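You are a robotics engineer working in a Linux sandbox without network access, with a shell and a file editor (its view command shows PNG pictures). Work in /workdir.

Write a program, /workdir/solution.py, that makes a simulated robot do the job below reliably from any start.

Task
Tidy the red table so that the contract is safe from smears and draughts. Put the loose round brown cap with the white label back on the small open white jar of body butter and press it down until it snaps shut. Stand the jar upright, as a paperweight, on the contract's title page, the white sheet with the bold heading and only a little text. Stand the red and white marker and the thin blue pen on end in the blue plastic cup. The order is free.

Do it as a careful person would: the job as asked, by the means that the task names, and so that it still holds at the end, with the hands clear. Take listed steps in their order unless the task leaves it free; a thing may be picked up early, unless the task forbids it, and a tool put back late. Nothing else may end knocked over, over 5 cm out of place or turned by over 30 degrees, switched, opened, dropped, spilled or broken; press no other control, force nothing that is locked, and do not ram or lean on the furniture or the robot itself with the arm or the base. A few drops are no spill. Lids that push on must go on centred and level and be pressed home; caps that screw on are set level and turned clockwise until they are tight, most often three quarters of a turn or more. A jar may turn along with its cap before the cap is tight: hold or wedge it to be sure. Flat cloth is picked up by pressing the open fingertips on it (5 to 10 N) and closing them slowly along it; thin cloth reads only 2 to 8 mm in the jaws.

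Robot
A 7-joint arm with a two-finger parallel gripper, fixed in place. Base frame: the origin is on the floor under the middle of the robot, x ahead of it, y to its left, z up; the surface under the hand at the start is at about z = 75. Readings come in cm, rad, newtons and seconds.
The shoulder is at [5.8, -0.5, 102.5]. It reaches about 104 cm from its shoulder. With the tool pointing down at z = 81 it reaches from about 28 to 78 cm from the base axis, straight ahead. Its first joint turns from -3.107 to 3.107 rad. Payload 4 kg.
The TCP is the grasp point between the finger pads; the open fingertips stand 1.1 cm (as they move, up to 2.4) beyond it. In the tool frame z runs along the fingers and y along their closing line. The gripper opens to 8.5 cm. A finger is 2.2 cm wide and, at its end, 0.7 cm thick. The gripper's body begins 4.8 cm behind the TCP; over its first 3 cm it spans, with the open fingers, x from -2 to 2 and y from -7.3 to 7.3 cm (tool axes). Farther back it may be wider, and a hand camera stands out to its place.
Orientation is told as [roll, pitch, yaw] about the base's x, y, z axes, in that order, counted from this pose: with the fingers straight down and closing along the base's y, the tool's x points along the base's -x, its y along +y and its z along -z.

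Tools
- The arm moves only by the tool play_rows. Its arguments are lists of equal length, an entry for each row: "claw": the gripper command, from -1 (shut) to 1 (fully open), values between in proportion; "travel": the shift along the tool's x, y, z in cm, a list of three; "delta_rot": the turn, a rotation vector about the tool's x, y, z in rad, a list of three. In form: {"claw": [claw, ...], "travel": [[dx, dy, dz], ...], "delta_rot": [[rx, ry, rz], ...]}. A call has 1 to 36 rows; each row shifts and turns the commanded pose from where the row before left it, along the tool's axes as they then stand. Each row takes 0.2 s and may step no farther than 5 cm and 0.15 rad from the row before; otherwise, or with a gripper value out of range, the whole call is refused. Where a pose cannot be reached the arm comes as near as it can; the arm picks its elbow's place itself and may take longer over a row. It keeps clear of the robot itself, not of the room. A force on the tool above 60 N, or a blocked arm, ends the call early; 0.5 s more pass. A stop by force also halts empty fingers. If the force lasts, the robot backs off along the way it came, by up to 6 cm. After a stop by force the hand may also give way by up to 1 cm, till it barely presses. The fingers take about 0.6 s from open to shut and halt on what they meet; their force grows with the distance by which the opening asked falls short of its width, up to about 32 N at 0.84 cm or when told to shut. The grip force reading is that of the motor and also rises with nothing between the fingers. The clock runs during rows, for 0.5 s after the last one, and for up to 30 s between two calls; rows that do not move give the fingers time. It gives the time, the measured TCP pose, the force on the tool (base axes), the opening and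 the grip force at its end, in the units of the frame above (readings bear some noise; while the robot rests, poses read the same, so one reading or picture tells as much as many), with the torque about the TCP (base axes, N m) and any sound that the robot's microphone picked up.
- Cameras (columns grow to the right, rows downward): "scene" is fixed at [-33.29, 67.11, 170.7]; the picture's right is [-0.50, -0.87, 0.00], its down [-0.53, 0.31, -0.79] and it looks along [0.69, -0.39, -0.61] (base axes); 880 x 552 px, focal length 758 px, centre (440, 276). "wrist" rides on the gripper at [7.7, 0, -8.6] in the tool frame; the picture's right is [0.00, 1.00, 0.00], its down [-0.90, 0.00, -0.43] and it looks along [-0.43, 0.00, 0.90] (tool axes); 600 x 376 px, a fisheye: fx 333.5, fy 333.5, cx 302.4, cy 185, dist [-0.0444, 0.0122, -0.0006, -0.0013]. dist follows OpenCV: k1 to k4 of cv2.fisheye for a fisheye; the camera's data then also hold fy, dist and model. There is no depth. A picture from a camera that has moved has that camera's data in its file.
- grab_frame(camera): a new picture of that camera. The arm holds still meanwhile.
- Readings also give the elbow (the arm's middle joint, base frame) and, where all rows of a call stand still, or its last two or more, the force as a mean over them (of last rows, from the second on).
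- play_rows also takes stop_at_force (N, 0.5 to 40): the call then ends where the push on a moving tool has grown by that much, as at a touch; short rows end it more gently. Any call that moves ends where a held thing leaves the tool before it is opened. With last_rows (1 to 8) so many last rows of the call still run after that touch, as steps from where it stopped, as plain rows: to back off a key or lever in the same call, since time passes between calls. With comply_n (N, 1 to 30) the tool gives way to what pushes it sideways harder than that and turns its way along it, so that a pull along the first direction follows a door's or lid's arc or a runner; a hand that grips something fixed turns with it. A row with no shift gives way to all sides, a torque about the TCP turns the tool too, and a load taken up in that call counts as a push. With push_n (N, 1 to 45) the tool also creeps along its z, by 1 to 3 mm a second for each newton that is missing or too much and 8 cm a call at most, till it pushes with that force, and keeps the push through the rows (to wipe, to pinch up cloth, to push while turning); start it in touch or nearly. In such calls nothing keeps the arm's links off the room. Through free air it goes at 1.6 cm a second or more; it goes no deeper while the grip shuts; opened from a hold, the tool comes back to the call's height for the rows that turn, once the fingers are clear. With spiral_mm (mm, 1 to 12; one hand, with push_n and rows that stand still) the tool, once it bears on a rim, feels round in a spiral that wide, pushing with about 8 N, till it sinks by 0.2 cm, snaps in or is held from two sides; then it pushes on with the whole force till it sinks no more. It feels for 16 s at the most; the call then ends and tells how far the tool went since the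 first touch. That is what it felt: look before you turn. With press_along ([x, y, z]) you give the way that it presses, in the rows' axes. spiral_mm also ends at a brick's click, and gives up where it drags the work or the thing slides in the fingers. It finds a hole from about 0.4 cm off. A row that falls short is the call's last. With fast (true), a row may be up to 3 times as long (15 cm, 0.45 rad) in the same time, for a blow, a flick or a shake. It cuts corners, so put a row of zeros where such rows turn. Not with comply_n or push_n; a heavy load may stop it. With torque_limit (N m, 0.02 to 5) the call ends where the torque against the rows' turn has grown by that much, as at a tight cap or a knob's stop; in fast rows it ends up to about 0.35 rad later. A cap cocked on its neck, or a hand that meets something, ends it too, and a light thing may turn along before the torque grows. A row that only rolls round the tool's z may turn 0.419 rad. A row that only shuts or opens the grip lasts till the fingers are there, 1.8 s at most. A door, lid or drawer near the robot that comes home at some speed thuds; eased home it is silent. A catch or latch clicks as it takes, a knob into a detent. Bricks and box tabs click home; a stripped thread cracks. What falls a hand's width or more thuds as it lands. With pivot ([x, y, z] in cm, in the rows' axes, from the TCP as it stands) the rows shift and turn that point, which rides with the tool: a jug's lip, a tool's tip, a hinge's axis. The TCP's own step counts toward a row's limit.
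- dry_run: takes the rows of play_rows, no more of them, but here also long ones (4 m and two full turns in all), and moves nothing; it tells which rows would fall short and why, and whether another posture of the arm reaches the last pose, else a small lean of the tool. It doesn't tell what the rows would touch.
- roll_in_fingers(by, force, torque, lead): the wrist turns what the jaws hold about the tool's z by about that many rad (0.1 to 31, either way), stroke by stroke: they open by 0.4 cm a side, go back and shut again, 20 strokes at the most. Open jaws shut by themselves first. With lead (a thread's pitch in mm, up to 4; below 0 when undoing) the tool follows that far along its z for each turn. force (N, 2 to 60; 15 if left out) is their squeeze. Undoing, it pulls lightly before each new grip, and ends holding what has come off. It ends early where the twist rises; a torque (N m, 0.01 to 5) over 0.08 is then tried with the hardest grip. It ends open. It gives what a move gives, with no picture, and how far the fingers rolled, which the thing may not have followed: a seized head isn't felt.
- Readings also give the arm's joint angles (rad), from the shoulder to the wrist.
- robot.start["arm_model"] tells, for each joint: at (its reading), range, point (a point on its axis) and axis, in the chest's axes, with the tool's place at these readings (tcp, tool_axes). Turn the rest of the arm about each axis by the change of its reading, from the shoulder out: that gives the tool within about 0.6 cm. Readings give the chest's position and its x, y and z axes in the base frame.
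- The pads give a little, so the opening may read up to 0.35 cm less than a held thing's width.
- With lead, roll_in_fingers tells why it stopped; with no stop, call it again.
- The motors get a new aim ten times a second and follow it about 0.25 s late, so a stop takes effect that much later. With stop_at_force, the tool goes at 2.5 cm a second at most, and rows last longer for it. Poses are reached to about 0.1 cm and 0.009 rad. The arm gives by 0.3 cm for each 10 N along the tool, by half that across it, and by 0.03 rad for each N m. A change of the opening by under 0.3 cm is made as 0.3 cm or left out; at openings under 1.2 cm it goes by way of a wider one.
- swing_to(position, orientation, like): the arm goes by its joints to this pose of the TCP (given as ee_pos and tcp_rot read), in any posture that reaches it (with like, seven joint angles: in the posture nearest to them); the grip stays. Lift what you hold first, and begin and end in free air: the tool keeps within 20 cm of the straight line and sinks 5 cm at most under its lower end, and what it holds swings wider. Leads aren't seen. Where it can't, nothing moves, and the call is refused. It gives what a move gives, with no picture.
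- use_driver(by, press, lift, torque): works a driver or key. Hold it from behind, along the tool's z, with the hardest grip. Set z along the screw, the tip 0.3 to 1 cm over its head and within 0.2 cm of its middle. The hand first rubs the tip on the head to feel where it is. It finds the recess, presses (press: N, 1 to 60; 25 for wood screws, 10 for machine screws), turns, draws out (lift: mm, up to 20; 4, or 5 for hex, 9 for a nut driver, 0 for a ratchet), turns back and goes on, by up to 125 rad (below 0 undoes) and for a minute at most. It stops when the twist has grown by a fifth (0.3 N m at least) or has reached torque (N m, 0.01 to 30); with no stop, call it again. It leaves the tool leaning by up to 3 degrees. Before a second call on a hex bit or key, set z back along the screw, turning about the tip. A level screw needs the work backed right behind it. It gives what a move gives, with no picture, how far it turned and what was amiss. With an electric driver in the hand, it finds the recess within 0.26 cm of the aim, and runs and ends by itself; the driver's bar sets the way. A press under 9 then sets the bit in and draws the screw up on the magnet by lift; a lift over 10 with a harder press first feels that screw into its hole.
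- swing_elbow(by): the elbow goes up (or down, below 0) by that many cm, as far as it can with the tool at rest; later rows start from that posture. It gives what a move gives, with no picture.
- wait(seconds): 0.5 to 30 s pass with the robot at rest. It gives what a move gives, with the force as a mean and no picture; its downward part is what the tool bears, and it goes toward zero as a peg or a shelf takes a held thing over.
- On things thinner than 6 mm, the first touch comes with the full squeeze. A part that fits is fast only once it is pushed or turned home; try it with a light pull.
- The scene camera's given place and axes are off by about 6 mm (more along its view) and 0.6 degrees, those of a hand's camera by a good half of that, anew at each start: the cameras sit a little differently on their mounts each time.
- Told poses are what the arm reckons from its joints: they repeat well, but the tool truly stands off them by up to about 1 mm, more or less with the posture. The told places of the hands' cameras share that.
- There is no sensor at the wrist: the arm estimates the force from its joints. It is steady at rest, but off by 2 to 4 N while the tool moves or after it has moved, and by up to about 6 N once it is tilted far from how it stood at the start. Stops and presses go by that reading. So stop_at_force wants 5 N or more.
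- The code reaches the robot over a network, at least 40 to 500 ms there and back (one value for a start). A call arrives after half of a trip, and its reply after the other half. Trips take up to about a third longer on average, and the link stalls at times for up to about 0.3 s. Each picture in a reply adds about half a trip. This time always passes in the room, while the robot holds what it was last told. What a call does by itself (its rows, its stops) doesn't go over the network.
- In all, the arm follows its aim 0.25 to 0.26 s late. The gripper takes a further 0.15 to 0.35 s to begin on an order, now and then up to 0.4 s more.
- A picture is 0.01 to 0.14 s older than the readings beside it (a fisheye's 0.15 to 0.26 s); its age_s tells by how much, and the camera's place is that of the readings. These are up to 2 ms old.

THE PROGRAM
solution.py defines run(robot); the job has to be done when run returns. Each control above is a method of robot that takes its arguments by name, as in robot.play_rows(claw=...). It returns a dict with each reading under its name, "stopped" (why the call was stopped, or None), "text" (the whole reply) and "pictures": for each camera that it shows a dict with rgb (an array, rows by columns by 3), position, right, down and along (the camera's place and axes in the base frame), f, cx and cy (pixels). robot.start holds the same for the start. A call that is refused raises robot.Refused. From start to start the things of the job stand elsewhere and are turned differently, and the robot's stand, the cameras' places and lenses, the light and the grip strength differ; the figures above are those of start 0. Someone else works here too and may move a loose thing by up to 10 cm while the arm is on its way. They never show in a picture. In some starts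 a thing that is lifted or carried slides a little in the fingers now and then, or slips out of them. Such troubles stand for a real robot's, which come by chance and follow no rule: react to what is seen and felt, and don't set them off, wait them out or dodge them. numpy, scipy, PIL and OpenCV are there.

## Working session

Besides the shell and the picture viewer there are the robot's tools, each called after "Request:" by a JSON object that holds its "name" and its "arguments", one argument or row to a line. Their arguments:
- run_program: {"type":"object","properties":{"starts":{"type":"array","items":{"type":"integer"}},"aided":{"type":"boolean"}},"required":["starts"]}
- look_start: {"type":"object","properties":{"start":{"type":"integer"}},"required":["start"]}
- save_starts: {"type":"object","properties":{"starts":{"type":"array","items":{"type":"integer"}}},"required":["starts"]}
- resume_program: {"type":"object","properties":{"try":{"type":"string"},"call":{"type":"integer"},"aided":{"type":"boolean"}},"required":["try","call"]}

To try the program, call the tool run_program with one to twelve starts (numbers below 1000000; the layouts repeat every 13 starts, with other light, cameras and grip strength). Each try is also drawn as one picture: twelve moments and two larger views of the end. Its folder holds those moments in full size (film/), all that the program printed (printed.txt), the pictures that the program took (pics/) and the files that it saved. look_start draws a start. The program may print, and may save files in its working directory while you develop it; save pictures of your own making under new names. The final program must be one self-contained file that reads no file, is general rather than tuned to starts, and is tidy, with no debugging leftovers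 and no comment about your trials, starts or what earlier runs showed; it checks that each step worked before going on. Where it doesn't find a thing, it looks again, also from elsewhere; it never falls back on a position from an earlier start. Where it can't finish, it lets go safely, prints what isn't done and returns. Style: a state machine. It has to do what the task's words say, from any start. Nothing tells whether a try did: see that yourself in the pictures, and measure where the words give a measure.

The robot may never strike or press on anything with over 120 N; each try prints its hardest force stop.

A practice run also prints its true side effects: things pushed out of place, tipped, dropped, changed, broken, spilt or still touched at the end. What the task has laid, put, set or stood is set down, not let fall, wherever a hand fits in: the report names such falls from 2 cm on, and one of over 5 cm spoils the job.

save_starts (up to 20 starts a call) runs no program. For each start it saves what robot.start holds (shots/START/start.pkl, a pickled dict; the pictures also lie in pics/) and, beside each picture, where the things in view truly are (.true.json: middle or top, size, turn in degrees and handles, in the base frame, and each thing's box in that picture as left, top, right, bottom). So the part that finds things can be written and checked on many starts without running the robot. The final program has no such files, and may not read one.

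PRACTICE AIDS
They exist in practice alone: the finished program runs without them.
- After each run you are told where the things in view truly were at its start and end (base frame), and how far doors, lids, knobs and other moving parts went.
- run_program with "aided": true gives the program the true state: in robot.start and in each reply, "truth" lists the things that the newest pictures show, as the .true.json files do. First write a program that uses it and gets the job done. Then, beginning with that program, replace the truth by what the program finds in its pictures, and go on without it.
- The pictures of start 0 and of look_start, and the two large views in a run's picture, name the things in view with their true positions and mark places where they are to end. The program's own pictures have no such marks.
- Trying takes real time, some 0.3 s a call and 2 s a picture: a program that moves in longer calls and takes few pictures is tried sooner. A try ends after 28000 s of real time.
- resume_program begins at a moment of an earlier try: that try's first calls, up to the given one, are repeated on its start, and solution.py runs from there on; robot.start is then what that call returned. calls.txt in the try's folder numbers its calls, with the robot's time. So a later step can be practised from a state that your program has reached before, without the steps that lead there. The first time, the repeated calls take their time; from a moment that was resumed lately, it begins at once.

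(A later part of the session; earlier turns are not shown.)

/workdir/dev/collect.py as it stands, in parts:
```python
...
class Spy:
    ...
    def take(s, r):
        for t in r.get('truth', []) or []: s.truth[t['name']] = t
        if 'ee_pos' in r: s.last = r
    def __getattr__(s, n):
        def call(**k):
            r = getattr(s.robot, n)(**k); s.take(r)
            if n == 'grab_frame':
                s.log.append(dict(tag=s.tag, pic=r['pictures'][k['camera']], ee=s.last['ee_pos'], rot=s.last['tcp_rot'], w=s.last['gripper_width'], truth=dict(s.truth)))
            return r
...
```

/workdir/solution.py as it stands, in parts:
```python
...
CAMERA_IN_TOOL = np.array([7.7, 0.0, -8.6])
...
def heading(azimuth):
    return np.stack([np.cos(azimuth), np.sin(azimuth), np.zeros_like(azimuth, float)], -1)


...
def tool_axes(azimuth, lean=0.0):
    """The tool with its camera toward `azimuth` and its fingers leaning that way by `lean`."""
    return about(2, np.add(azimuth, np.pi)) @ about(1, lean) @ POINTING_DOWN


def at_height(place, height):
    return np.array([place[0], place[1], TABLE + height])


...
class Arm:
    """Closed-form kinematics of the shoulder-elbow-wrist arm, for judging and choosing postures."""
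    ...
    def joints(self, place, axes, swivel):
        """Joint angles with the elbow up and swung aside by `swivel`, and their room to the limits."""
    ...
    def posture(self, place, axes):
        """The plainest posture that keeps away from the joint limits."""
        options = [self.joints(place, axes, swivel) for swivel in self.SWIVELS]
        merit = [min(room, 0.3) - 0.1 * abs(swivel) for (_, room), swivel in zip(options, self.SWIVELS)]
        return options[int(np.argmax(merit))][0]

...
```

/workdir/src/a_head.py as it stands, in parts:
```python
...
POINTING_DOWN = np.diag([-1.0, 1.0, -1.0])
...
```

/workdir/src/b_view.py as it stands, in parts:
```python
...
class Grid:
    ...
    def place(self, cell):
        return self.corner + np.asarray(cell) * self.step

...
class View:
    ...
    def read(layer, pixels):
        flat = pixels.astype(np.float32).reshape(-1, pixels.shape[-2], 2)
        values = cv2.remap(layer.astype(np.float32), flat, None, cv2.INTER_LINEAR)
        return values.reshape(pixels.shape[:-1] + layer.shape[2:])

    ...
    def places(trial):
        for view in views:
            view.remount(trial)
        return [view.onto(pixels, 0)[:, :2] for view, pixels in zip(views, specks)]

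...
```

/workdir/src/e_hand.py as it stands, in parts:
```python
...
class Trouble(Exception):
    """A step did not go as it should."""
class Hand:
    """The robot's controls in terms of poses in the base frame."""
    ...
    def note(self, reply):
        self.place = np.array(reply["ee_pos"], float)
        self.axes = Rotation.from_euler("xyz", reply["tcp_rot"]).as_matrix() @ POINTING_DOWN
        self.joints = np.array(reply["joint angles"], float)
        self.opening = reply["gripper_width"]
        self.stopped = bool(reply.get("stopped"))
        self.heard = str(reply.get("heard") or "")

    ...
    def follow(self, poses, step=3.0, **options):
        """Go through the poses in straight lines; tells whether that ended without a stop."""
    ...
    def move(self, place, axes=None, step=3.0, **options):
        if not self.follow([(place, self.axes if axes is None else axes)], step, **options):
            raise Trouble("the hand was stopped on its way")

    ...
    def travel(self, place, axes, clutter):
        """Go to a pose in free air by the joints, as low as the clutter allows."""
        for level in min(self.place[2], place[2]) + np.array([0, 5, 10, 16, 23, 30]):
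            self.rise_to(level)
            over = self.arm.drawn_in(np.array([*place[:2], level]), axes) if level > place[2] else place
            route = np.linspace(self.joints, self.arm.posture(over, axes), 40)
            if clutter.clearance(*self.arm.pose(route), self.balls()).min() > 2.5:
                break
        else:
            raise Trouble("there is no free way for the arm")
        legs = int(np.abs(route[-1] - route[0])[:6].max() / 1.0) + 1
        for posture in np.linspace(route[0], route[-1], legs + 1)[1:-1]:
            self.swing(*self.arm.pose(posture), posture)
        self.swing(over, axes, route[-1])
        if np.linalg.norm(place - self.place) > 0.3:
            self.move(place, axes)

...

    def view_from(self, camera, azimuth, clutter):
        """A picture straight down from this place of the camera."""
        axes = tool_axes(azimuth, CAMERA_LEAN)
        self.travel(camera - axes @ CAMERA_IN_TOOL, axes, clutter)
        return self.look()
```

Request:
{"name": "run_program", "arguments": {
  "starts": [104,105,106,107,108,109,110,111,112,113,114,115],
  "aided": true
}}

```text
start 104: the program crashed; ended at 4 s after 2 calls; force stops 0; side effects: none; picture: runs/008_start104/film.png
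truly, at the start (base frame, cm): body butter jar middle [51.4, 16.7, 77.5], turned 169.0 degrees; title contract sheet middle [60.2, 53.5, 75.1], its own corners [[57.9, 35.5, 75.1], [76.4, 45.3, 75.1], [62.5, 71.5, 75.1], [44.0, 61.7, 75.0]], 100% lying open; marker pen middle [65.0, -2.8, 75.9], turned -74.0 degrees; cup blue top [67.1, 12.2, 75.9], turned -47.0 degrees; pen middle [55.5, -7.9, 75.4], turned 101.0 degrees; mirror middle [45.8, 36.8, 76.1], turned 22.0 degrees; jar cap middle [47.0, -1.0, 75.5], turned 0.0 degrees; plastic cup middle [67.1, 12.2, 78.8], turned -47.0 degrees
truly, at the end (base frame, cm): body butter jar middle [51.4, 16.7, 77.5], turned 169.0 degrees; title contract sheet middle [60.2, 53.5, 75.1], its own corners [[57.9, 35.5, 75.1], [76.4, 45.3, 75.1], [62.5, 71.5, 75.1], [44.0, 61.7, 75.0]], 100% lying open; marker pen middle [65.0, -2.8, 75.9], turned -74.0 degrees; cup blue top [67.1, 12.2, 75.9], turned -47.0 degrees; pen middle [55.5, -7.9, 75.4], turned 101.0 degrees; jar cap middle [47.0, -1.0, 75.5], turned 0.0 degrees; plastic cup middle [67.1, 12.2, 78.8], turned -47.0 degrees; plain toilet roll middle [70.0, -19.0, 79.9], turned -150.0 degrees
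Traceback (most recent call last):
  File "solution.py", line 462, in run
    a = np.radians(a); h.view_from(at_height(h.arm.shoulder * [1, 1, 0] + heading(a) * (r - 6), 47), a, c)
                       ~~~~~~~~~~~^^^^^^^^^^^^^^^^^^^^^^^^^^^^^^^^^^^^^^^^^^^^^^^^^^^^^^^^^^^^^^^^^^^^^^^^
  File "solution.py", line 437, in view_from
    self.travel(camera - axes @ CAMERA_IN_TOOL, axes, clutter)
    ~~~~~~~~~~~^^^^^^^^^^^^^^^^^^^^^^^^^^^^^^^^^^^^^^^^^^^^^^^
  File "solution.py", line 421, in travel
    self.swing(over, axes, route[-1])
    ~~~~~~~~~~^^^^^^^^^^^^^^^^^^^^^^^
  File "solution.py", line 430, in swing
    raise Trouble(f"a swing was refused: {refusal}") from None
<run_path>.Trouble: a swing was refused: it found no way there; nothing moved

start 105: the program crashed; ended at 0 s after 1 calls; force stops 0; side effects: none; picture: runs/008_start105/film.png
truly, at the start (base frame, cm): body butter jar middle [70.0, 19.7, 77.5], turned -165.0 degrees; title contract sheet middle [65.2, 53.5, 75.1], its own corners [[62.9, 35.5, 75.1], [81.4, 45.3, 75.1], [67.5, 71.5, 75.1], [49.0, 61.7, 75.0]], 100% lying open; marker pen middle [72.4, -2.0, 75.9], turned 81.0 degrees; cup blue top [61.7, -0.7, 75.9], turned 6.0 degrees; pen middle [58.8, -12.8, 75.4], turned 14.0 degrees; plastic cup middle [61.7, -0.7, 78.8], turned 6.0 degrees; jar cap middle [52.0, -1.0, 75.5], turned 0.0 degrees; plain toilet roll middle [75.0, -19.0, 79.9], turned -150.0 degrees; plain toilet roll middle [74.0, -31.0, 79.9], turned 0.0 degrees; plain toilet roll middle [87.0, -19.5, 79.9], turned -80.0 degrees; wrapped toilet roll middle [88.0, 5.0, 79.9], turned -15.0 degrees
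truly, at the end (base frame, cm): body butter jar middle [70.0, 19.7, 77.5], turned -165.0 degrees; title contract sheet middle [65.2, 53.5, 75.1], its own corners [[62.9, 35.5, 75.1], [81.4, 45.3, 75.1], [67.5, 71.5, 75.1], [49.0, 61.7, 75.0]], 100% lying open; marker pen middle [72.4, -2.0, 75.9], turned 81.0 degrees; cup blue top [61.7, -0.7, 75.9], turned 6.0 degrees; pen middle [58.8, -12.8, 75.4], turned 14.0 degrees; plastic cup middle [61.7, -0.7, 78.8], turned 6.0 degrees; jar cap middle [52.0, -1.0, 75.5], turned 0.0 degrees; plain toilet roll middle [75.0, -19.0, 79.9], turned -150.0 degrees; plain toilet roll middle [74.0, -31.0, 79.9], turned 0.0 degrees; plain toilet roll middle [87.0, -19.5, 79.9], turned -80.0 degrees; wrapped toilet roll middle [88.0, 5.0, 79.9], turned -15.0 degrees
Traceback (most recent call last):
  File "solution.py", line 462, in run
    a = np.radians(a); h.view_from(at_height(h.arm.shoulder * [1, 1, 0] + heading(a) * (r - 6), 47), a, c)
                       ~~~~~~~~~~~^^^^^^^^^^^^^^^^^^^^^^^^^^^^^^^^^^^^^^^^^^^^^^^^^^^^^^^^^^^^^^^^^^^^^^^^
  File "solution.py", line 437, in view_from
    self.travel(camera - axes @ CAMERA_IN_TOOL, axes, clutter)
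    ~~~~~~~~~~~^^^^^^^^^^^^^^^^^^^^^^^^^^^^^^^^^^^^^^^^^^^^^^^
  File "solution.py", line 421, in travel
    self.swing(over, axes, route[-1])
    ~~~~~~~~~~^^^^^^^^^^^^^^^^^^^^^^^
  File "solution.py", line 430, in swing
    raise Trouble(f"a swing was refused: {refusal}") from None
<run_path>.Trouble: a swing was refused: it found no way there; nothing moved

start 106: the program ran to its end; ended at 93 s after 42 calls; force stops 0; side effects: none; picture: runs/008_start106/film.png
truly, at the start (base frame, cm): body butter jar middle [58.8, 6.7, 77.5], turned -154.0 degrees; title contract sheet middle [65.2, 48.5, 75.1], its own corners [[62.9, 30.5, 75.1], [81.4, 40.3, 75.1], [67.5, 66.5, 75.1], [49.0, 56.7, 75.0]], 100% lying open; marker pen middle [75.6, -6.0, 75.9], turned -99.0 degrees; cup blue top [82.1, 17.4, 75.9], turned -6.0 degrees; pen middle [56.0, -41.5, 75.4], turned 37.0 degrees; plain toilet roll middle [74.0, -36.0, 79.9], turned 0.0 degrees; jar cap middle [52.0, -6.0, 75.5], turned 0.0 degrees; plain toilet roll middle [75.0, -24.0, 79.9], turned -150.0 degrees
truly, at the end (base frame, cm): body butter jar middle [58.8, 6.7, 77.5], turned -154.0 degrees; title contract sheet middle [65.2, 48.5, 75.1], its own corners [[62.9, 30.5, 75.1], [81.4, 40.3, 75.1], [67.5, 66.5, 75.1], [49.0, 56.7, 75.0]], 100% lying open; marker pen middle [75.6, -6.0, 75.9], turned -99.0 degrees; cup blue top [82.1, 17.4, 75.9], turned -6.0 degrees; pen middle [56.0, -41.5, 75.4], turned 37.0 degrees; middle contract sheet middle [65.6, 48.7, 75.1], its own corners [[62.0, 30.9, 75.1], [81.2, 39.4, 75.1], [69.2, 66.5, 75.0], [50.0, 58.0, 75.0]], 100% lying open; last contract sheet middle [66.2, 49.0, 75.0], its own corners [[65.5, 30.8, 75.0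], [83.1, 42.3, 75.0], [66.9, 67.2, 75.0], [49.3, 55.7, 75.0]], 100% lying open; mirror middle [50.8, 31.8, 76.1], turned 22.0 degrees; rucksack middle [88.5, 75.6, 96.7], turned 4.0 degrees; plastic cup middle [82.1, 17.4, 78.8], turned -6.0 degrees; tissue strip middle [92.0, 26.5, 75.0], its own corners [[77.2, 21.1, 75.0], [107.2, 22.1, 75.0], [106.8, 31.9, 75.0], [76.8, 30.9, 75.0]], 100% lying open
truly, parts that move: roll wrapper turntable turns from 0 (shut) to 360 (open) degrees: 0 at the start, 0 to 0 on the way, 0 at the end
clock 91.9

start 107: the program crashed; ended at 0 s after 1 calls; force stops 0; side effects: none; picture: runs/008_start107/film.png
truly, at the start (base frame, cm): body butter jar middle [40.0, 11.9, 77.5], turned 136.0 degrees; title contract sheet middle [60.2, 48.5, 75.1], its own corners [[57.9, 30.5, 75.1], [76.4, 40.3, 75.1], [62.5, 66.5, 75.1], [44.0, 56.7, 75.0]], 100% lying open; marker pen middle [61.3, -6.5, 75.9], turned 1.0 degrees; pen middle [53.5, -40.1, 75.4], turned -9.0 degrees; jar cap middle [47.0, -6.0, 75.5], turned 0.0 degrees; plastic cup middle [61.9, 3.3, 78.8], turned -150.0 degrees; plain toilet roll middle [70.0, -24.0, 79.9], turned -150.0 degrees; plain toilet roll middle [69.0, -36.0, 79.9], turned 0.0 degrees
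truly, at the end (base frame, cm): body butter jar middle [40.0, 11.9, 77.5], turned 136.0 degrees; title contract sheet middle [60.2, 48.5, 75.1], its own corners [[57.9, 30.5, 75.1], [76.4, 40.3, 75.1], [62.5, 66.5, 75.1], [44.0, 56.7, 75.0]], 100% lying open; marker pen middle [61.3, -6.5, 75.9], turned 1.0 degrees; pen middle [53.5, -40.1, 75.4], turned -9.0 degrees; jar cap middle [47.0, -6.0, 75.5], turned 0.0 degrees; plastic cup middle [61.9, 3.3, 78.8], turned -150.0 degrees; plain toilet roll middle [70.0, -24.0, 79.9], turned -150.0 degrees; plain toilet roll middle [69.0, -36.0, 79.9], turned 0.0 degrees
Traceback (most recent call last):
  File "solution.py", line 462, in run
    a = np.radians(a); h.view_from(at_height(h.arm.shoulder * [1, 1, 0] + heading(a) * (r - 6), 47), a, c)
                       ~~~~~~~~~~~^^^^^^^^^^^^^^^^^^^^^^^^^^^^^^^^^^^^^^^^^^^^^^^^^^^^^^^^^^^^^^^^^^^^^^^^
  File "solution.py", line 437, in view_from
    self.travel(camera - axes @ CAMERA_IN_TOOL, axes, clutter)
    ~~~~~~~~~~~^^^^^^^^^^^^^^^^^^^^^^^^^^^^^^^^^^^^^^^^^^^^^^^
  File "solution.py", line 421, in travel
    self.swing(over, axes, route[-1])
    ~~~~~~~~~~^^^^^^^^^^^^^^^^^^^^^^^
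  File "solution.py", line 430, in swing
    raise Trouble(f"a swing was refused: {refusal}") from None
<run_path>.Trouble: a swing was refused: it found no way there; nothing moved

start 108: the program crashed; ended at 0 s after 1 calls; force stops 0; side effects: none; picture: runs/008_start108/film.png
truly, at the start (base frame, cm): body butter jar middle [66.6, 22.7, 77.5], turned 86.0 degrees; title contract sheet middle [60.2, 58.5, 75.1], its own corners [[57.9, 40.5, 75.1], [76.4, 50.3, 75.1], [62.5, 76.5, 75.1], [44.0, 66.7, 75.0]], 100% lying open; marker pen middle [68.3, 10.0, 75.9], turned -76.0 degrees; pen middle [41.2, -17.2, 75.4], turned -68.0 degrees; jar cap middle [47.0, 4.0, 75.5], turned 0.0 degrees; plastic cup middle [57.5, 8.6, 78.8], turned -72.0 degrees; mirror middle [45.8, 41.8, 76.1], turned 22.0 degrees
truly, at the end (base frame, cm): body butter jar middle [66.6, 22.7, 77.5], turned 86.0 degrees; title contract sheet middle [60.2, 58.5, 75.1], its own corners [[57.9, 40.5, 75.1], [76.4, 50.3, 75.1], [62.5, 76.5, 75.1], [44.0, 66.7, 75.0]], 100% lying open; marker pen middle [68.3, 10.0, 75.9], turned -76.0 degrees; pen middle [41.2, -17.2, 75.4], turned -68.0 degrees; jar cap middle [47.0, 4.0, 75.5], turned 0.0 degrees; plastic cup middle [57.5, 8.6, 78.8], turned -72.0 degrees; mirror middle [45.8, 41.8, 76.1], turned 22.0 degrees
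Traceback (most recent call last):
  File "solution.py", line 462, in run
    a = np.radians(a); h.view_from(at_height(h.arm.shoulder * [1, 1, 0] + heading(a) * (r - 6), 47), a, c)
                       ~~~~~~~~~~~^^^^^^^^^^^^^^^^^^^^^^^^^^^^^^^^^^^^^^^^^^^^^^^^^^^^^^^^^^^^^^^^^^^^^^^^
  File "solution.py", line 437, in view_from
    self.travel(camera - axes @ CAMERA_IN_TOOL, axes, clutter)
    ~~~~~~~~~~~^^^^^^^^^^^^^^^^^^^^^^^^^^^^^^^^^^^^^^^^^^^^^^^
  File "solution.py", line 421, in travel
    self.swing(over, axes, route[-1])
    ~~~~~~~~~~^^^^^^^^^^^^^^^^^^^^^^^
  File "solution.py", line 430, in swing
    raise Trouble(f"a swing was refused: {refusal}") from None
<run_path>.Trouble: a swing was refused: it found no way there; nothing moved

start 109: the program crashed; ended at 0 s after 1 calls; force stops 0; side effects: none; picture: runs/008_start109/film.png
truly, at the start (base frame, cm): body butter jar middle [59.5, -1.0, 77.5], turned 111.0 degrees; title contract sheet middle [55.2, 53.5, 75.1], its own corners [[52.9, 35.5, 75.1], [71.4, 45.3, 75.1], [57.5, 71.5, 75.1], [39.0, 61.7, 75.0]], 100% lying open; marker pen middle [74.7, -7.6, 75.9], turned 4.0 degrees; cup blue top [60.8, 20.0, 75.9], turned 75.0 degrees; pen middle [44.7, -37.0, 75.4], turned -84.0 degrees; plain toilet roll middle [65.0, -19.0, 79.9], turned -150.0 degrees; plain toilet roll middle [64.0, -31.0, 79.9], turned 0.0 degrees; jar cap middle [42.0, -1.0, 75.5], turned 0.0 degrees; plain toilet roll middle [77.0, -19.5, 79.9], turned -80.0 degrees; plain toilet roll middle [76.0, -32.0, 79.9], turned 70.0 degrees; wrapped toilet roll middle [78.0, 5.0, 79.9], turned -15.0 degrees; plastic cup middle [60.8, 20.0, 78.8], turned 75.0 degrees; plain toilet roll middle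 [90.0, -19.0, 79.9], turned -10.0 degrees; wrapped toilet roll middle [90.0, -5.0, 79.9], turned -90.0 degrees; plain toilet roll middle [89.0, -31.0, 79.9], turned 140.0 degrees
truly, at the end (base frame, cm): body butter jar middle [59.5, -1.0, 77.5], turned 111.0 degrees; title contract sheet middle [55.2, 53.5, 75.1], its own corners [[52.9, 35.5, 75.1], [71.4, 45.3, 75.1], [57.5, 71.5, 75.1], [39.0, 61.7, 75.0]], 100% lying open; marker pen middle [74.7, -7.6, 75.9], turned 4.0 degrees; cup blue top [60.8, 20.0, 75.9], turned 75.0 degrees; pen middle [44.7, -37.0, 75.4], turned -84.0 degrees; plain toilet roll middle [65.0, -19.0, 79.9], turned -150.0 degrees; plain toilet roll middle [64.0, -31.0, 79.9], turned 0.0 degrees; jar cap middle [42.0, -1.0, 75.5], turned 0.0 degrees; plain toilet roll middle [77.0, -19.5, 79.9], turned -80.0 degrees; plain toilet roll middle [76.0, -32.0, 79.9], turned 70.0 degrees; wrapped toilet roll middle [78.0, 5.0, 79.9], turned -15.0 degrees; plastic cup middle [60.8, 20.0, 78.8], turned 75.0 degrees; plain toilet roll middle [90.0, -19.0, 79.9], turned -10.0 degrees; wrapped toilet roll middle [90.0, -5.0, 79.9], turned -90.0 degrees; plain toilet roll middle [89.0, -31.0, 79.9], turned 140.0 degrees
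Traceback (most recent call last):
  File "solution.py", line 462, in run
    a = np.radians(a); h.view_from(at_height(h.arm.shoulder * [1, 1, 0] + heading(a) * (r - 6), 47), a, c)
                       ~~~~~~~~~~~^^^^^^^^^^^^^^^^^^^^^^^^^^^^^^^^^^^^^^^^^^^^^^^^^^^^^^^^^^^^^^^^^^^^^^^^
  File "solution.py", line 437, in view_from
    self.travel(camera - axes @ CAMERA_IN_TOOL, axes, clutter)
    ~~~~~~~~~~~^^^^^^^^^^^^^^^^^^^^^^^^^^^^^^^^^^^^^^^^^^^^^^^
  File "solution.py", line 421, in travel
    self.swing(over, axes, route[-1])
    ~~~~~~~~~~^^^^^^^^^^^^^^^^^^^^^^^
  File "solution.py", line 430, in swing
    raise Trouble(f"a swing was refused: {refusal}") from None
<run_path>.Trouble: a swing was refused: it found no way there; nothing moved

start 110: the program crashed; ended at 4 s after 2 calls; force stops 0; side effects: none; picture: runs/008_start110/film.png
truly, at the start (base frame, cm): body butter jar middle [52.4, -5.1, 77.5], turned 14.0 degrees; title contract sheet middle [55.2, 53.5, 75.1], its own corners [[52.9, 35.5, 75.1], [71.4, 45.3, 75.1], [57.5, 71.5, 75.1], [39.0, 61.7, 75.0]], 100% lying open; marker pen middle [58.4, 5.1, 75.9], turned -145.0 degrees; cup blue top [71.1, 25.7, 75.9], turned 27.0 degrees; pen middle [50.4, -35.5, 75.4], turned -44.0 degrees; jar cap middle [42.0, -1.0, 75.5], turned 0.0 degrees; plain toilet roll middle [65.0, -19.0, 79.9], turned -150.0 degrees; plain toilet roll middle [64.0, -31.0, 79.9], turned 0.0 degrees; wrapped toilet roll middle [78.0, 5.0, 79.9], turned -15.0 degrees; plain toilet roll middle [77.0, -19.5, 79.9], turned -80.0 degrees
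truly, at the end (base frame, cm): body butter jar middle [52.4, -5.1, 77.5], turned 14.0 degrees; title contract sheet middle [55.2, 53.5, 75.1], its own corners [[52.9, 35.5, 75.1], [71.4, 45.3, 75.1], [57.5, 71.5, 75.1], [39.0, 61.7, 75.0]], 100% lying open; marker pen middle [58.4, 5.1, 75.9], turned -145.0 degrees; cup blue top [71.1, 25.7, 75.9], turned 27.0 degrees; pen middle [50.4, -35.5, 75.4], turned -44.0 degrees
Traceback (most recent call last):
  File "solution.py", line 462, in run
    a = np.radians(a); h.view_from(at_height(h.arm.shoulder * [1, 1, 0] + heading(a) * (r - 6), 47), a, c)
                       ~~~~~~~~~~~^^^^^^^^^^^^^^^^^^^^^^^^^^^^^^^^^^^^^^^^^^^^^^^^^^^^^^^^^^^^^^^^^^^^^^^^
  File "solution.py", line 437, in view_from
    self.travel(camera - axes @ CAMERA_IN_TOOL, axes, clutter)
    ~~~~~~~~~~~^^^^^^^^^^^^^^^^^^^^^^^^^^^^^^^^^^^^^^^^^^^^^^^
  File "solution.py", line 421, in travel
    self.swing(over, axes, route[-1])
    ~~~~~~~~~~^^^^^^^^^^^^^^^^^^^^^^^
  File "solution.py", line 430, in swing
    raise Trouble(f"a swing was refused: {refusal}") from None
<run_path>.Trouble: a swing was refused: it found no way there; nothing moved

start 111: the program crashed; ended at 8 s after 3 calls; force stops 0; side effects: none; picture: runs/008_start111/film.png
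truly, at the start (base frame, cm): body butter jar middle [49.9, 6.2, 77.5], turned -132.0 degrees; title contract sheet middle [55.2, 48.5, 75.1], its own corners [[52.9, 30.5, 75.1], [71.4, 40.3, 75.1], [57.5, 66.5, 75.1], [39.0, 56.7, 75.0]], 100% lying open; marker pen middle [62.9, -6.8, 75.9], turned 54.0 degrees; cup blue top [76.3, 19.2, 75.9], turned -49.0 degrees; pen middle [34.9, -28.7, 75.4], turned 18.0 degrees; jar cap middle [42.0, -6.0, 75.5], turned 0.0 degrees; plain toilet roll middle [65.0, -24.0, 79.9], turned -150.0 degrees; wrapped toilet roll middle [78.0, 0.0, 79.9], turned -15.0 degrees; mirror middle [40.8, 31.8, 76.1], turned 22.0 degrees
truly, at the end (base frame, cm): body butter jar middle [49.9, 6.2, 77.5], turned -132.0 degrees; title contract sheet middle [55.2, 48.5, 75.1], its own corners [[52.9, 30.5, 75.1], [71.4, 40.3, 75.1], [57.5, 66.5, 75.1], [39.0, 56.7, 75.0]], 100% lying open; marker pen middle [62.9, -6.8, 75.9], turned 54.0 degrees; cup blue top [76.3, 19.2, 75.9], turned -49.0 degrees; pen middle [34.9, -28.7, 75.4], turned 18.0 degrees; jar cap middle [42.0, -6.0, 75.5], turned 0.0 degrees
Traceback (most recent call last):
  File "solution.py", line 462, in run
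    a = np.radians(a); h.view_from(at_height(h.arm.shoulder * [1, 1, 0] + heading(a) * (r - 6), 47), a, c)
                       ~~~~~~~~~~~^^^^^^^^^^^^^^^^^^^^^^^^^^^^^^^^^^^^^^^^^^^^^^^^^^^^^^^^^^^^^^^^^^^^^^^^
  File "solution.py", line 437, in view_from
    self.travel(camera - axes @ CAMERA_IN_TOOL, axes, clutter)
    ~~~~~~~~~~~^^^^^^^^^^^^^^^^^^^^^^^^^^^^^^^^^^^^^^^^^^^^^^^
  File "solution.py", line 421, in travel
    self.swing(over, axes, route[-1])
    ~~~~~~~~~~^^^^^^^^^^^^^^^^^^^^^^^
  File "solution.py", line 430, in swing
    raise Trouble(f"a swing was refused: {refusal}") from None
<run_path>.Trouble: a swing was refused: it found no way there; nothing moved

start 112: the program ran to its end; ended at 82 s after 43 calls; force stops 0; side effects: none; picture: runs/008_start112/film.png
truly, at the start (base frame, cm): body butter jar middle [56.7, 17.9, 77.5], turned -70.0 degrees; title contract sheet middle [60.2, 53.5, 75.1], its own corners [[57.9, 35.5, 75.1], [76.4, 45.3, 75.1], [62.5, 71.5, 75.1], [44.0, 61.7, 75.0]], 100% lying open; marker pen middle [62.4, 4.9, 75.9], turned -18.0 degrees; cup blue top [69.8, 30.9, 75.9], turned 99.0 degrees; pen middle [47.8, -38.3, 75.4], turned -41.0 degrees; mirror middle [45.8, 36.8, 76.1], turned 22.0 degrees
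truly, at the end (base frame, cm): body butter jar middle [56.7, 17.9, 77.5], turned -70.0 degrees; title contract sheet middle [60.2, 53.5, 75.1], its own corners [[57.9, 35.5, 75.1], [76.4, 45.3, 75.1], [62.5, 71.5, 75.1], [44.0, 61.7, 75.0]], 100% lying open; marker pen middle [62.4, 4.9, 75.9], turned -18.0 degrees; cup blue top [69.8, 30.9, 75.9], turned 99.0 degrees; pen middle [47.8, -38.3, 75.4], turned -41.0 degrees; middle contract sheet middle [60.6, 53.7, 75.1], its own corners [[57.0, 35.9, 75.1], [76.2, 44.4, 75.1], [64.2, 71.5, 75.0], [45.0, 63.0, 75.0]], 100% lying open; last contract sheet middle [61.2, 54.0, 75.0], its own corners [[60.5, 35.8, 75.0], [78.1, 47.3, 75.0], [61.9, 72.2, 75.0], [44.3, 60.7, 75.0]], 100% lying open; mirror middle [45.8, 36.8, 76.1], turned 22.0 degrees; plastic cup middle [69.8, 30.9, 78.8], turned 99.0 degrees; rucksack middle [83.5, 80.6, 96.7], turned 4.0 degrees; tissue strip middle [87.0, 31.5, 75.0], its own corners [[72.2, 26.1, 75.0], [102.2, 27.1, 75.0], [101.8, 36.9, 75.0], [71.8, 35.9, 75.0]], 100% lying open
truly, parts that move: roll wrapper turntable turns from 0 (shut) to 360 (open) degrees: 0 at the start, 0 to 0 on the way, 0 at the end
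clock 81.2

start 113: the program crashed; ended at 5 s after 2 calls; force stops 0; side effects: none; picture: runs/008_start113/film.png
truly, at the start (base frame, cm): body butter jar middle [49.1, 13.5, 77.5], turned -35.0 degrees; title contract sheet middle [60.2, 53.5, 75.1], its own corners [[57.9, 35.5, 75.1], [76.4, 45.3, 75.1], [62.5, 71.5, 75.1], [44.0, 61.7, 75.0]], 100% lying open; marker pen middle [70.5, -1.3, 75.9], turned -110.0 degrees; cup blue top [67.7, 15.5, 75.9], turned -12.0 degrees; pen middle [60.0, -37.8, 75.4], turned -102.0 degrees; jar cap middle [47.0, -1.0, 75.5], turned 0.0 degrees; plastic cup middle [67.7, 15.5, 78.8], turned -12.0 degrees; plain toilet roll middle [70.0, -19.0, 79.9], turned -150.0 degrees; wrapped toilet roll middle [83.0, 5.0, 79.9], turned -15.0 degrees; mirror middle [45.8, 36.8, 76.1], turned 22.0 degrees
truly, at the end (base frame, cm): body butter jar middle [49.1, 13.5, 77.5], turned -35.0 degrees; title contract sheet middle [60.2, 53.5, 75.1], its own corners [[57.9, 35.5, 75.1], [76.4, 45.3, 75.1], [62.5, 71.5, 75.1], [44.0, 61.7, 75.0]], 100% lying open; marker pen middle [70.5, -1.3, 75.9], turned -110.0 degrees; cup blue top [67.7, 15.5, 75.9], turned -12.0 degrees; pen middle [60.0, -37.8, 75.4], turned -102.0 degrees; jar cap middle [47.0, -1.0, 75.5], turned 0.0 degrees; plain toilet roll middle [70.0, -19.0, 79.9], turned -150.0 degrees; plain toilet roll middle [69.0, -31.0, 79.9], turned 0.0 degrees; plastic cup middle [67.7, 15.5, 78.8], turned -12.0 degrees
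Traceback (most recent call last):
  File "solution.py", line 462, in run
    a = np.radians(a); h.view_from(at_height(h.arm.shoulder * [1, 1, 0] + heading(a) * (r - 6), 47), a, c)
                       ~~~~~~~~~~~^^^^^^^^^^^^^^^^^^^^^^^^^^^^^^^^^^^^^^^^^^^^^^^^^^^^^^^^^^^^^^^^^^^^^^^^
  File "solution.py", line 437, in view_from
    self.travel(camera - axes @ CAMERA_IN_TOOL, axes, clutter)
    ~~~~~~~~~~~^^^^^^^^^^^^^^^^^^^^^^^^^^^^^^^^^^^^^^^^^^^^^^^
  File "solution.py", line 421, in travel
    self.swing(over, axes, route[-1])
    ~~~~~~~~~~^^^^^^^^^^^^^^^^^^^^^^^
  File "solution.py", line 430, in swing
    raise Trouble(f"a swing was refused: {refusal}") from None
<run_path>.Trouble: a swing was refused: it found no way there; nothing moved

start 114: the program crashed; ended at 4 s after 2 calls; force stops 0; side effects: none; picture: runs/008_start114/film.png
truly, at the start (base frame, cm): body butter jar middle [34.8, 22.4, 77.5], turned -60.0 degrees; title contract sheet middle [55.2, 58.5, 75.1], its own corners [[52.9, 40.5, 75.1], [71.4, 50.3, 75.1], [57.5, 76.5, 75.1], [39.0, 66.7, 75.0]], 100% lying open; marker pen middle [61.5, 10.3, 75.9], turned 167.0 degrees; cup blue top [55.8, 19.5, 75.9], turned 155.0 degrees; pen middle [45.8, -31.5, 75.4], turned -113.0 degrees; mirror middle [40.8, 41.8, 76.1], turned 22.0 degrees
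truly, at the end (base frame, cm): body butter jar middle [34.8, 22.4, 77.5], turned -60.0 degrees; title contract sheet middle [55.2, 58.5, 75.1], its own corners [[52.9, 40.5, 75.1], [71.4, 50.3, 75.1], [57.5, 76.5, 75.1], [39.0, 66.7, 75.0]], 100% lying open; marker pen middle [61.5, 10.3, 75.9], turned 167.0 degrees; cup blue top [55.8, 19.5, 75.9], turned 155.0 degrees; pen middle [45.8, -31.5, 75.4], turned -113.0 degrees; plastic cup middle [55.8, 19.5, 78.8], turned 155.0 degrees; jar cap middle [42.0, 4.0, 75.5], turned 0.0 degrees; plain toilet roll middle [65.0, -14.0, 79.9], turned -150.0 degrees
Traceback (most recent call last):
  File "solution.py", line 462, in run
    a = np.radians(a); h.view_from(at_height(h.arm.shoulder * [1, 1, 0] + heading(a) * (r - 6), 47), a, c)
                       ~~~~~~~~~~~^^^^^^^^^^^^^^^^^^^^^^^^^^^^^^^^^^^^^^^^^^^^^^^^^^^^^^^^^^^^^^^^^^^^^^^^
  File "solution.py", line 437, in view_from
    self.travel(camera - axes @ CAMERA_IN_TOOL, axes, clutter)
    ~~~~~~~~~~~^^^^^^^^^^^^^^^^^^^^^^^^^^^^^^^^^^^^^^^^^^^^^^^
  File "solution.py", line 421, in travel
    self.swing(over, axes, route[-1])
    ~~~~~~~~~~^^^^^^^^^^^^^^^^^^^^^^^
  File "solution.py", line 430, in swing
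    raise Trouble(f"a swing was refused: {refusal}") from None
<run_path>.Trouble: a swing was refused: it found no way there; nothing moved

start 115: the program crashed; ended at 4 s after 2 calls; force stops 0; side effects: none; picture: runs/008_start115/film.png
truly, at the start (base frame, cm): body butter jar middle [68.9, 14.6, 77.5], turned -45.0 degrees; title contract sheet middle [65.2, 53.5, 75.1], its own corners [[62.9, 35.5, 75.1], [81.4, 45.3, 75.1], [67.5, 71.5, 75.1], [49.0, 61.7, 75.0]], 100% lying open; marker pen middle [80.3, -8.3, 75.9], turned 7.0 degrees; cup blue top [85.5, 24.3, 75.9], turned -130.0 degrees; pen middle [51.3, -32.7, 75.4], turned -83.0 degrees; jar cap middle [52.0, -1.0, 75.5], turned 0.0 degrees; plain toilet roll middle [75.0, -19.0, 79.9], turned -150.0 degrees
truly, at the end (base frame, cm): body butter jar middle [68.9, 14.6, 77.5], turned -45.0 degrees; title contract sheet middle [65.2, 53.5, 75.1], its own corners [[62.9, 35.5, 75.1], [81.4, 45.3, 75.1], [67.5, 71.5, 75.1], [49.0, 61.7, 75.0]], 100% lying open; marker pen middle [80.3, -8.3, 75.9], turned 7.0 degrees; cup blue top [85.5, 24.3, 75.9], turned -130.0 degrees; pen middle [51.3, -32.7, 75.4], turned -83.0 degrees; jar cap middle [52.0, -1.0, 75.5], turned 0.0 degrees; plain toilet roll middle [75.0, -19.0, 79.9], turned -150.0 degrees; plain toilet roll middle [74.0, -31.0, 79.9], turned 0.0 degrees
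Traceback (most recent call last):
  File "solution.py", line 462, in run
    a = np.radians(a); h.view_from(at_height(h.arm.shoulder * [1, 1, 0] + heading(a) * (r - 6), 47), a, c)
                       ~~~~~~~~~~~^^^^^^^^^^^^^^^^^^^^^^^^^^^^^^^^^^^^^^^^^^^^^^^^^^^^^^^^^^^^^^^^^^^^^^^^
  File "solution.py", line 437, in view_from
    self.travel(camera - axes @ CAMERA_IN_TOOL, axes, clutter)
    ~~~~~~~~~~~^^^^^^^^^^^^^^^^^^^^^^^^^^^^^^^^^^^^^^^^^^^^^^^
  File "solution.py", line 421, in travel
    self.swing(over, axes, route[-1])
    ~~~~~~~~~~^^^^^^^^^^^^^^^^^^^^^^^
  File "solution.py", line 430, in swing
    raise Trouble(f"a swing was refused: {refusal}") from None
<run_path>.Trouble: a swing was refused: it found no way there; nothing moved
```

```bash
cd /workdir; python3 - <<'E'
import sys,pickle; sys.path.insert(0,'/workdir')
from solution import *
np.set_printoptions(precision=2,suppress=True,linewidth=150)
s=pickle.load(open(f'/workdir/shots/1/start.pkl','rb')); A=Arm(s)
for r,a in ((46, -35), (74, -28), (60, -12), (76, 3), (60, 18), (74, 35), (46, 38), (46, 2)):
    a=np.radians(a); ax=tool_axes(a,.44); pl=at_height(heading(a)*(r-6)+[6,0,0],47)-ax@CAMERA_IN_TOOL
    print(pl, A.posture(pl,ax), A.joints(pl,ax,0.)[1])
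L=pickle.load(open('runs/004_start1/log.pkl','rb'))
for e in L[:5]: print(e['p'],e['q'])
E
cat runs/008_start104/calls.txt; cat runs/008_start111/calls.txt; head -8 runs/008_start106/calls.txt
```

```text
[ 36.06 -21.05 110.94] [-0.61 -0.18  0.    1.91 -0.    0.97  0.  ] 0.6224149752157324
[ 63.12 -30.37 110.94] [-0.49  0.5  -0.    1.09 -0.    1.11  0.  ] 0.9275530836852905
[ 55.59 -10.54 110.94] [-0.21  0.15  0.    1.58 -0.    0.97  0.  ] 0.9515680040480228
[ 72.61   3.49 110.94] [ 0.05  0.55 -0.    1.   -0.    1.15  0.  ] 0.8907826223102804
[ 54.22  15.67 110.94] [ 0.31  0.15  0.    1.58 -0.    0.97  0.  ] 0.9514214562530303
[ 59.    37.11 110.94] [ 0.61  0.5   0.    1.09 -0.    1.11  0.  ] 0.9277315309588883
[ 34.92  22.59 110.94] [ 0.66 -0.18  0.    1.91 -0.    0.97  0.  ] 0.6221910146993417
[ 42.67   1.28 110.94] [ 0.03 -0.18 -0.    1.91 -0.    0.97  0.  ] 0.6223003875738868
[ 31.75 -28.56 112.92] [ 0.53 -0.41  0.95  1.84  0.49  1.14 -0.4 ]
[ 42.75  -0.02 112.93] [-0.02 -0.18 -0.01  1.85  0.    1.04  0.  ]
[ 58.82  42.75 110.98] [ 0.41  0.67 -0.68  0.91  0.54  1.25 -0.32]
[ 72.62   3.76 110.91] [ 0.04  0.55 -0.04  1.    0.03  1.15 -0.01]
[ 62.96 -36.41 110.9 ] [-0.34  0.6   0.54  0.97 -0.41  1.21  0.26]
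1 4.2 s swing_to
1 3.4 s swing_to
2 6.9 s swing_to
1 7.6 s swing_to
2 7.9 s grab_frame
3 11.2 s swing_to
4 11.5 s grab_frame
5 14.2 s swing_to
6 14.6 s grab_frame
7 17.3 s swing_to
8 17.7 s grab_frame
```

```bash
cd /workdir; cat > dev/exp.py <<'E'

def run(robot):
    np.set_printoptions(precision=2,suppress=True,linewidth=150)
    h=Hand(robot); A=h.arm
    print(h.place,h.joints)
    def pose(r,a,z=47):
        a=np.radians(a); ax=tool_axes(a,.44); return at_height(heading(a)*(r-6)+[6,0,0],z)-ax@CAMERA_IN_TOOL, ax
    def go(tag,p,ax,like):
        ang=Rotation.from_matrix(ax @ POINTING_DOWN).as_euler("xyz")
        try:
            kw={} if like is None else dict(like=list(like))
            r=robot.swing_to(position=p.tolist(),orientation=ang.tolist(),**kw); h.note(r); print(tag,'ok',like,h.joints,r['clock']); return True
        except robot.Refused as e: print(tag,'refused',like,e); return False
    p,ax=pose(46,-35); q=A.posture(p,ax)
    q0=h.joints.copy()
    if not go('direct',p,ax,q):
        for f in np.linspace(0,1,7)[1:]:
            qq=q0+(q-q0)*f; go('part %.2f'%f,*A.pose(qq),qq)
        go('again',p,ax,q)
        go('nolike',p,ax,None)
    for r,a in ((74, -28),(46,-35),(60,-12),(46,38),(46,2),(74,35),(46,38),(50,38),(74,35),(50,38),(50,-35)):
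        p,ax=pose(r,a); go(str((r,a)),p,ax,A.posture(p,ax))
E
cat src/a_head.py src/b_view.py src/e_hand.py dev/exp.py > solution.py
```

```text
(no output)
```

Request:
{"name": "run_program", "arguments": {
  "starts": [105],
  "aided": true
}}

```text
start 105: the program ran to its end; ended at 40 s after 20 calls; force stops 0; side effects: none; picture: runs/009_start105/film.png
truly, at the start (base frame, cm): body butter jar middle [70.0, 19.7, 77.5], turned -165.0 degrees; title contract sheet middle [65.2, 53.5, 75.1], its own corners [[62.9, 35.5, 75.1], [81.4, 45.3, 75.1], [67.5, 71.5, 75.1], [49.0, 61.7, 75.0]], 100% lying open; marker pen middle [72.4, -2.0, 75.9], turned 81.0 degrees; cup blue top [61.7, -0.7, 75.9], turned 6.0 degrees; pen middle [58.8, -12.8, 75.4], turned 14.0 degrees; plastic cup middle [61.7, -0.7, 78.8], turned 6.0 degrees; jar cap middle [52.0, -1.0, 75.5], turned 0.0 degrees; plain toilet roll middle [75.0, -19.0, 79.9], turned -150.0 degrees; plain toilet roll middle [74.0, -31.0, 79.9], turned 0.0 degrees; plain toilet roll middle [87.0, -19.5, 79.9], turned -80.0 degrees; wrapped toilet roll middle [88.0, 5.0, 79.9], turned -15.0 degrees
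truly, at the end (base frame, cm): body butter jar middle [70.0, 19.7, 77.5], turned -165.0 degrees; title contract sheet middle [65.2, 53.5, 75.1], its own corners [[62.9, 35.5, 75.1], [81.4, 45.3, 75.1], [67.5, 71.5, 75.1], [49.0, 61.7, 75.0]], 100% lying open; marker pen middle [72.4, -2.0, 75.9], turned 81.0 degrees; cup blue top [61.7, -0.7, 75.9], turned 6.0 degrees; pen middle [58.8, -12.8, 75.4], turned 14.0 degrees; jar cap middle [52.0, -1.0, 75.5], turned 0.0 degrees
truly, parts that move: roll wrapper turntable turns from 0 (shut) to 360 (open) degrees: 0 at the start, 0 to 0 on the way, 0 at the end
[ 53.43 -10.17 102.23] [ 0.24  0.5   0.74  1.39 -0.34  1.38 -2.64]
direct refused [-0.61 -0.18 -0.    1.91 -0.    0.97  0.  ] it found no way there; nothing moved
part 0.17 ok [ 0.1   0.39  0.62  1.47 -0.28  1.31 -2.2 ] [ 0.1   0.36  0.62  1.49 -0.27  1.31 -2.2 ] 2.2
part 0.33 ok [-0.04  0.27  0.5   1.56 -0.22  1.25 -1.76] [-0.03  0.26  0.51  1.57 -0.23  1.25 -1.75] 4.4
part 0.50 ok [-0.19  0.16  0.37  1.65 -0.17  1.18 -1.32] [-0.15  0.15  0.41  1.66 -0.17  1.18 -1.32] 6.5
part 0.67 ok [-0.33  0.05  0.25  1.73 -0.11  1.11 -0.88] [-0.2   0.04  0.39  1.75 -0.12  1.11 -0.87] 8.6
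part 0.83 ok [-0.47 -0.07  0.12  1.82 -0.06  1.04 -0.44] [-0.43 -0.07  0.16  1.83 -0.05  1.04 -0.45] 10.8
part 1.00 refused [-0.61 -0.18 -0.    1.91 -0.    0.97  0.  ] it found no way there; nothing moved
again refused [-0.61 -0.18 -0.    1.91 -0.    0.97  0.  ] it found no way there; nothing moved
nolike ok None [-0.2  -0.2   0.33  1.92  0.12  0.98 -0.12] 12.9
(74, -28) ok [-0.49  0.5   0.    1.09 -0.    1.11  0.  ] [-0.48  0.5   0.02  1.08 -0.01  1.12  0.01] 15.8
(46, -35) refused [-0.61 -0.18 -0.    1.91 -0.    0.97  0.  ] it found no way there; nothing moved
(60, -12) ok [-0.21  0.15  0.    1.58 -0.    0.97  0.  ] [-0.22  0.15 -0.01  1.58  0.01  0.97 -0.  ] 18.1
(46, 38) ok [ 0.66 -0.18 -0.    1.91 -0.    0.97  0.  ] [ 0.64 -0.18 -0.02  1.91 -0.    0.97  0.01] 21.1
(46, 2) ok [ 0.03 -0.18 -0.    1.91 -0.    0.97  0.  ] [ 0.05 -0.18  0.02  1.91  0.01  0.97 -0.  ] 23.5
(74, 35) ok [ 0.61  0.5  -0.    1.09 -0.    1.11  0.  ] [ 0.58  0.5  -0.05  1.08  0.03  1.12 -0.01] 26.6
(46, 38) ok [ 0.66 -0.18 -0.    1.91 -0.    0.97  0.  ] [ 0.64 -0.18 -0.01  1.91 -0.01  0.97  0.01] 29.5
(50, 38) ok [ 0.66 -0.08 -0.    1.83 -0.    0.96  0.  ] [ 0.64 -0.08 -0.01  1.83 -0.01  0.96  0.02] 30.6
(74, 35) ok [ 0.61  0.5  -0.    1.09 -0.    1.11  0.  ] [ 0.61  0.5   0.01  1.09 -0.01  1.11  0.01] 33.3
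(50, 38) ok [ 0.66 -0.08 -0.    1.83 -0.    0.96  0.  ] [ 0.61 -0.08 -0.04  1.83 -0.01  0.96  0.01] 36.0
(50, -35) ok [-0.61 -0.08  0.    1.83 -0.    0.96  0.  ] [-0.53 -0.08  0.08  1.83  0.    0.96 -0.  ] 40.0
```

```bash
cd /workdir; python3 - <<'E'
s=open('src/e_hand.py').read()
a=s.index('        legs = int('); b=s.index('    def view_from')
s=s[:a]+'''        places, turns = self.arm.pose(route)
        places[-1], turns[-1] = over, axes
        legs = int(np.abs(route[-1] - route[0])[:6].max() / 1.0) + 1
        for leg in np.array_split(np.arange(len(route)), legs):
            if not self.swing(places[leg[-1]], turns[leg[-1]], route[leg[-1]]):
                self.follow(zip(places[leg], turns[leg]))
            if self.stopped:
                raise Trouble("the arm was stopped on its way")
        if np.linalg.norm(place - self.place) > 0.3:
            self.move(place, axes)

    def swing(self, place, axes, posture):
        """Tells whether the robot took the order."""
        angles = Rotation.from_matrix(axes @ POINTING_DOWN).as_euler("xyz")
        try:
            self.note(self.robot.swing_to(position=place.tolist(), orientation=angles.tolist(), like=posture.tolist()))
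        except self.robot.Refused:
            return False
        return True

'''+s[b:]
s=s.replace("self.arm.posture(over, axes), 40)","self.arm.posture(over, axes), 24)")
open('src/e_hand.py','w').write(s)
s=open('dev/collect.py').read()
s=s.replace("            r = getattr(s.robot, n)(**k); s.take(r)","""            try: r = getattr(s.robot, n)(**k)
            except s.Refused: print('refused', n, k); raise
            s.take(r)""")
s=s.replace("((46, -35), (74, -28), (60, -12), (76, 3), (60, 18), (74, 35), (46, 38), (46, 2))","((52, -38), (74, -28), (62, -10), (76, 3), (62, 20), (74, 35), (50, 36), (47, 0))")
open('dev/collect.py','w').write(s)
E
cat src/a_head.py src/b_view.py src/e_hand.py dev/collect.py > solution.py; rm -rf runs/008_*
```

```text
(no output)
```

Request:
{"name": "run_program", "arguments": {
  "starts": [104,105],
  "aided": true
}}

```text
start 104: the program ran to its end; ended at 79 s after 43 calls; force stops 0; side effects: none; picture: runs/010_start104/film.png
truly, at the start (base frame, cm): body butter jar middle [51.4, 16.7, 77.5], turned 169.0 degrees; title contract sheet middle [60.2, 53.5, 75.1], its own corners [[57.9, 35.5, 75.1], [76.4, 45.3, 75.1], [62.5, 71.5, 75.1], [44.0, 61.7, 75.0]], 100% lying open; marker pen middle [65.0, -2.8, 75.9], turned -74.0 degrees; cup blue top [67.1, 12.2, 75.9], turned -47.0 degrees; pen middle [55.5, -7.9, 75.4], turned 101.0 degrees; mirror middle [45.8, 36.8, 76.1], turned 22.0 degrees; jar cap middle [47.0, -1.0, 75.5], turned 0.0 degrees; plastic cup middle [67.1, 12.2, 78.8], turned -47.0 degrees
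truly, at the end (base frame, cm): body butter jar middle [51.4, 16.7, 77.5], turned 169.0 degrees; title contract sheet middle [60.2, 53.5, 75.1], its own corners [[57.9, 35.5, 75.1], [76.4, 45.3, 75.1], [62.5, 71.5, 75.1], [44.0, 61.7, 75.0]], 100% lying open; marker pen middle [65.0, -2.8, 75.9], turned -74.0 degrees; cup blue top [67.1, 12.2, 75.9], turned -47.0 degrees; pen middle [55.5, -7.9, 75.4], turned 101.0 degrees; middle contract sheet middle [60.6, 53.7, 75.1], its own corners [[57.0, 35.9, 75.1], [76.2, 44.4, 75.1], [64.2, 71.5, 75.0], [45.0, 63.0, 75.0]], 100% lying open; last contract sheet middle [61.2, 54.0, 75.0], its own corners [[60.5, 35.8, 75.0], [78.1, 47.3, 75.0], [61.9, 72.2, 75.0], [44.3, 60.7, 75.0]], 100% lying open; mirror middle [45.8, 36.8, 76.1], turned 22.0 degrees; rucksack middle [83.5, 80.6, 96.7], turned 4.0 degrees; tissue strip middle [87.0, 31.5, 75.0], its own corners [[72.2, 26.1, 75.0], [102.2, 27.1, 75.0], [101.8, 36.9, 75.0], [71.8, 35.9, 75.0]], 100% lying open; plastic cup middle [67.1, 12.2, 78.8], turned -47.0 degrees
truly, parts that move: roll wrapper turntable turns from 0 (shut) to 360 (open) degrees: 0 at the start, 0 to 0 on the way, 0 at the end
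clock 78.7

start 105: the program ran to its end; ended at 82 s after 43 calls; force stops 0; side effects: none; picture: runs/010_start105/film.png
truly, at the start (base frame, cm): body butter jar middle [70.0, 19.7, 77.5], turned -165.0 degrees; title contract sheet middle [65.2, 53.5, 75.1], its own corners [[62.9, 35.5, 75.1], [81.4, 45.3, 75.1], [67.5, 71.5, 75.1], [49.0, 61.7, 75.0]], 100% lying open; marker pen middle [72.4, -2.0, 75.9], turned 81.0 degrees; cup blue top [61.7, -0.7, 75.9], turned 6.0 degrees; pen middle [58.8, -12.8, 75.4], turned 14.0 degrees; plastic cup middle [61.7, -0.7, 78.8], turned 6.0 degrees; jar cap middle [52.0, -1.0, 75.5], turned 0.0 degrees; plain toilet roll middle [75.0, -19.0, 79.9], turned -150.0 degrees; plain toilet roll middle [74.0, -31.0, 79.9], turned 0.0 degrees; plain toilet roll middle [87.0, -19.5, 79.9], turned -80.0 degrees; wrapped toilet roll middle [88.0, 5.0, 79.9], turned -15.0 degrees
truly, at the end (base frame, cm): body butter jar middle [70.0, 19.7, 77.5], turned -165.0 degrees; title contract sheet middle [65.2, 53.5, 75.1], its own corners [[62.9, 35.5, 75.1], [81.4, 45.3, 75.1], [67.5, 71.5, 75.1], [49.0, 61.7, 75.0]], 100% lying open; marker pen middle [72.4, -2.0, 75.9], turned 81.0 degrees; cup blue top [61.7, -0.7, 75.9], turned 6.0 degrees; pen middle [58.8, -12.8, 75.4], turned 14.0 degrees; middle contract sheet middle [65.6, 53.7, 75.1], its own corners [[62.0, 35.9, 75.1], [81.2, 44.4, 75.1], [69.2, 71.5, 75.0], [50.0, 63.0, 75.0]], 100% lying open; last contract sheet middle [66.2, 54.0, 75.0], its own corners [[65.5, 35.8, 75.0], [83.1, 47.3, 75.0], [66.9, 72.2, 75.0], [49.3, 60.7, 75.0]], 100% lying open; mirror middle [50.8, 36.8, 76.1], turned 22.0 degrees; rucksack middle [88.5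, 80.6, 96.7], turned 4.0 degrees; tissue strip middle [92.0, 31.5, 75.0], its own corners [[77.2, 26.1, 75.0], [107.2, 27.1, 75.0], [106.8, 36.9, 75.0], [76.8, 35.9, 75.0]], 100% lying open
truly, parts that move: roll wrapper turntable turns from 0 (shut) to 360 (open) degrees: 0 at the start, 0 to 0 on the way, 0 at the end
clock 81.2
```

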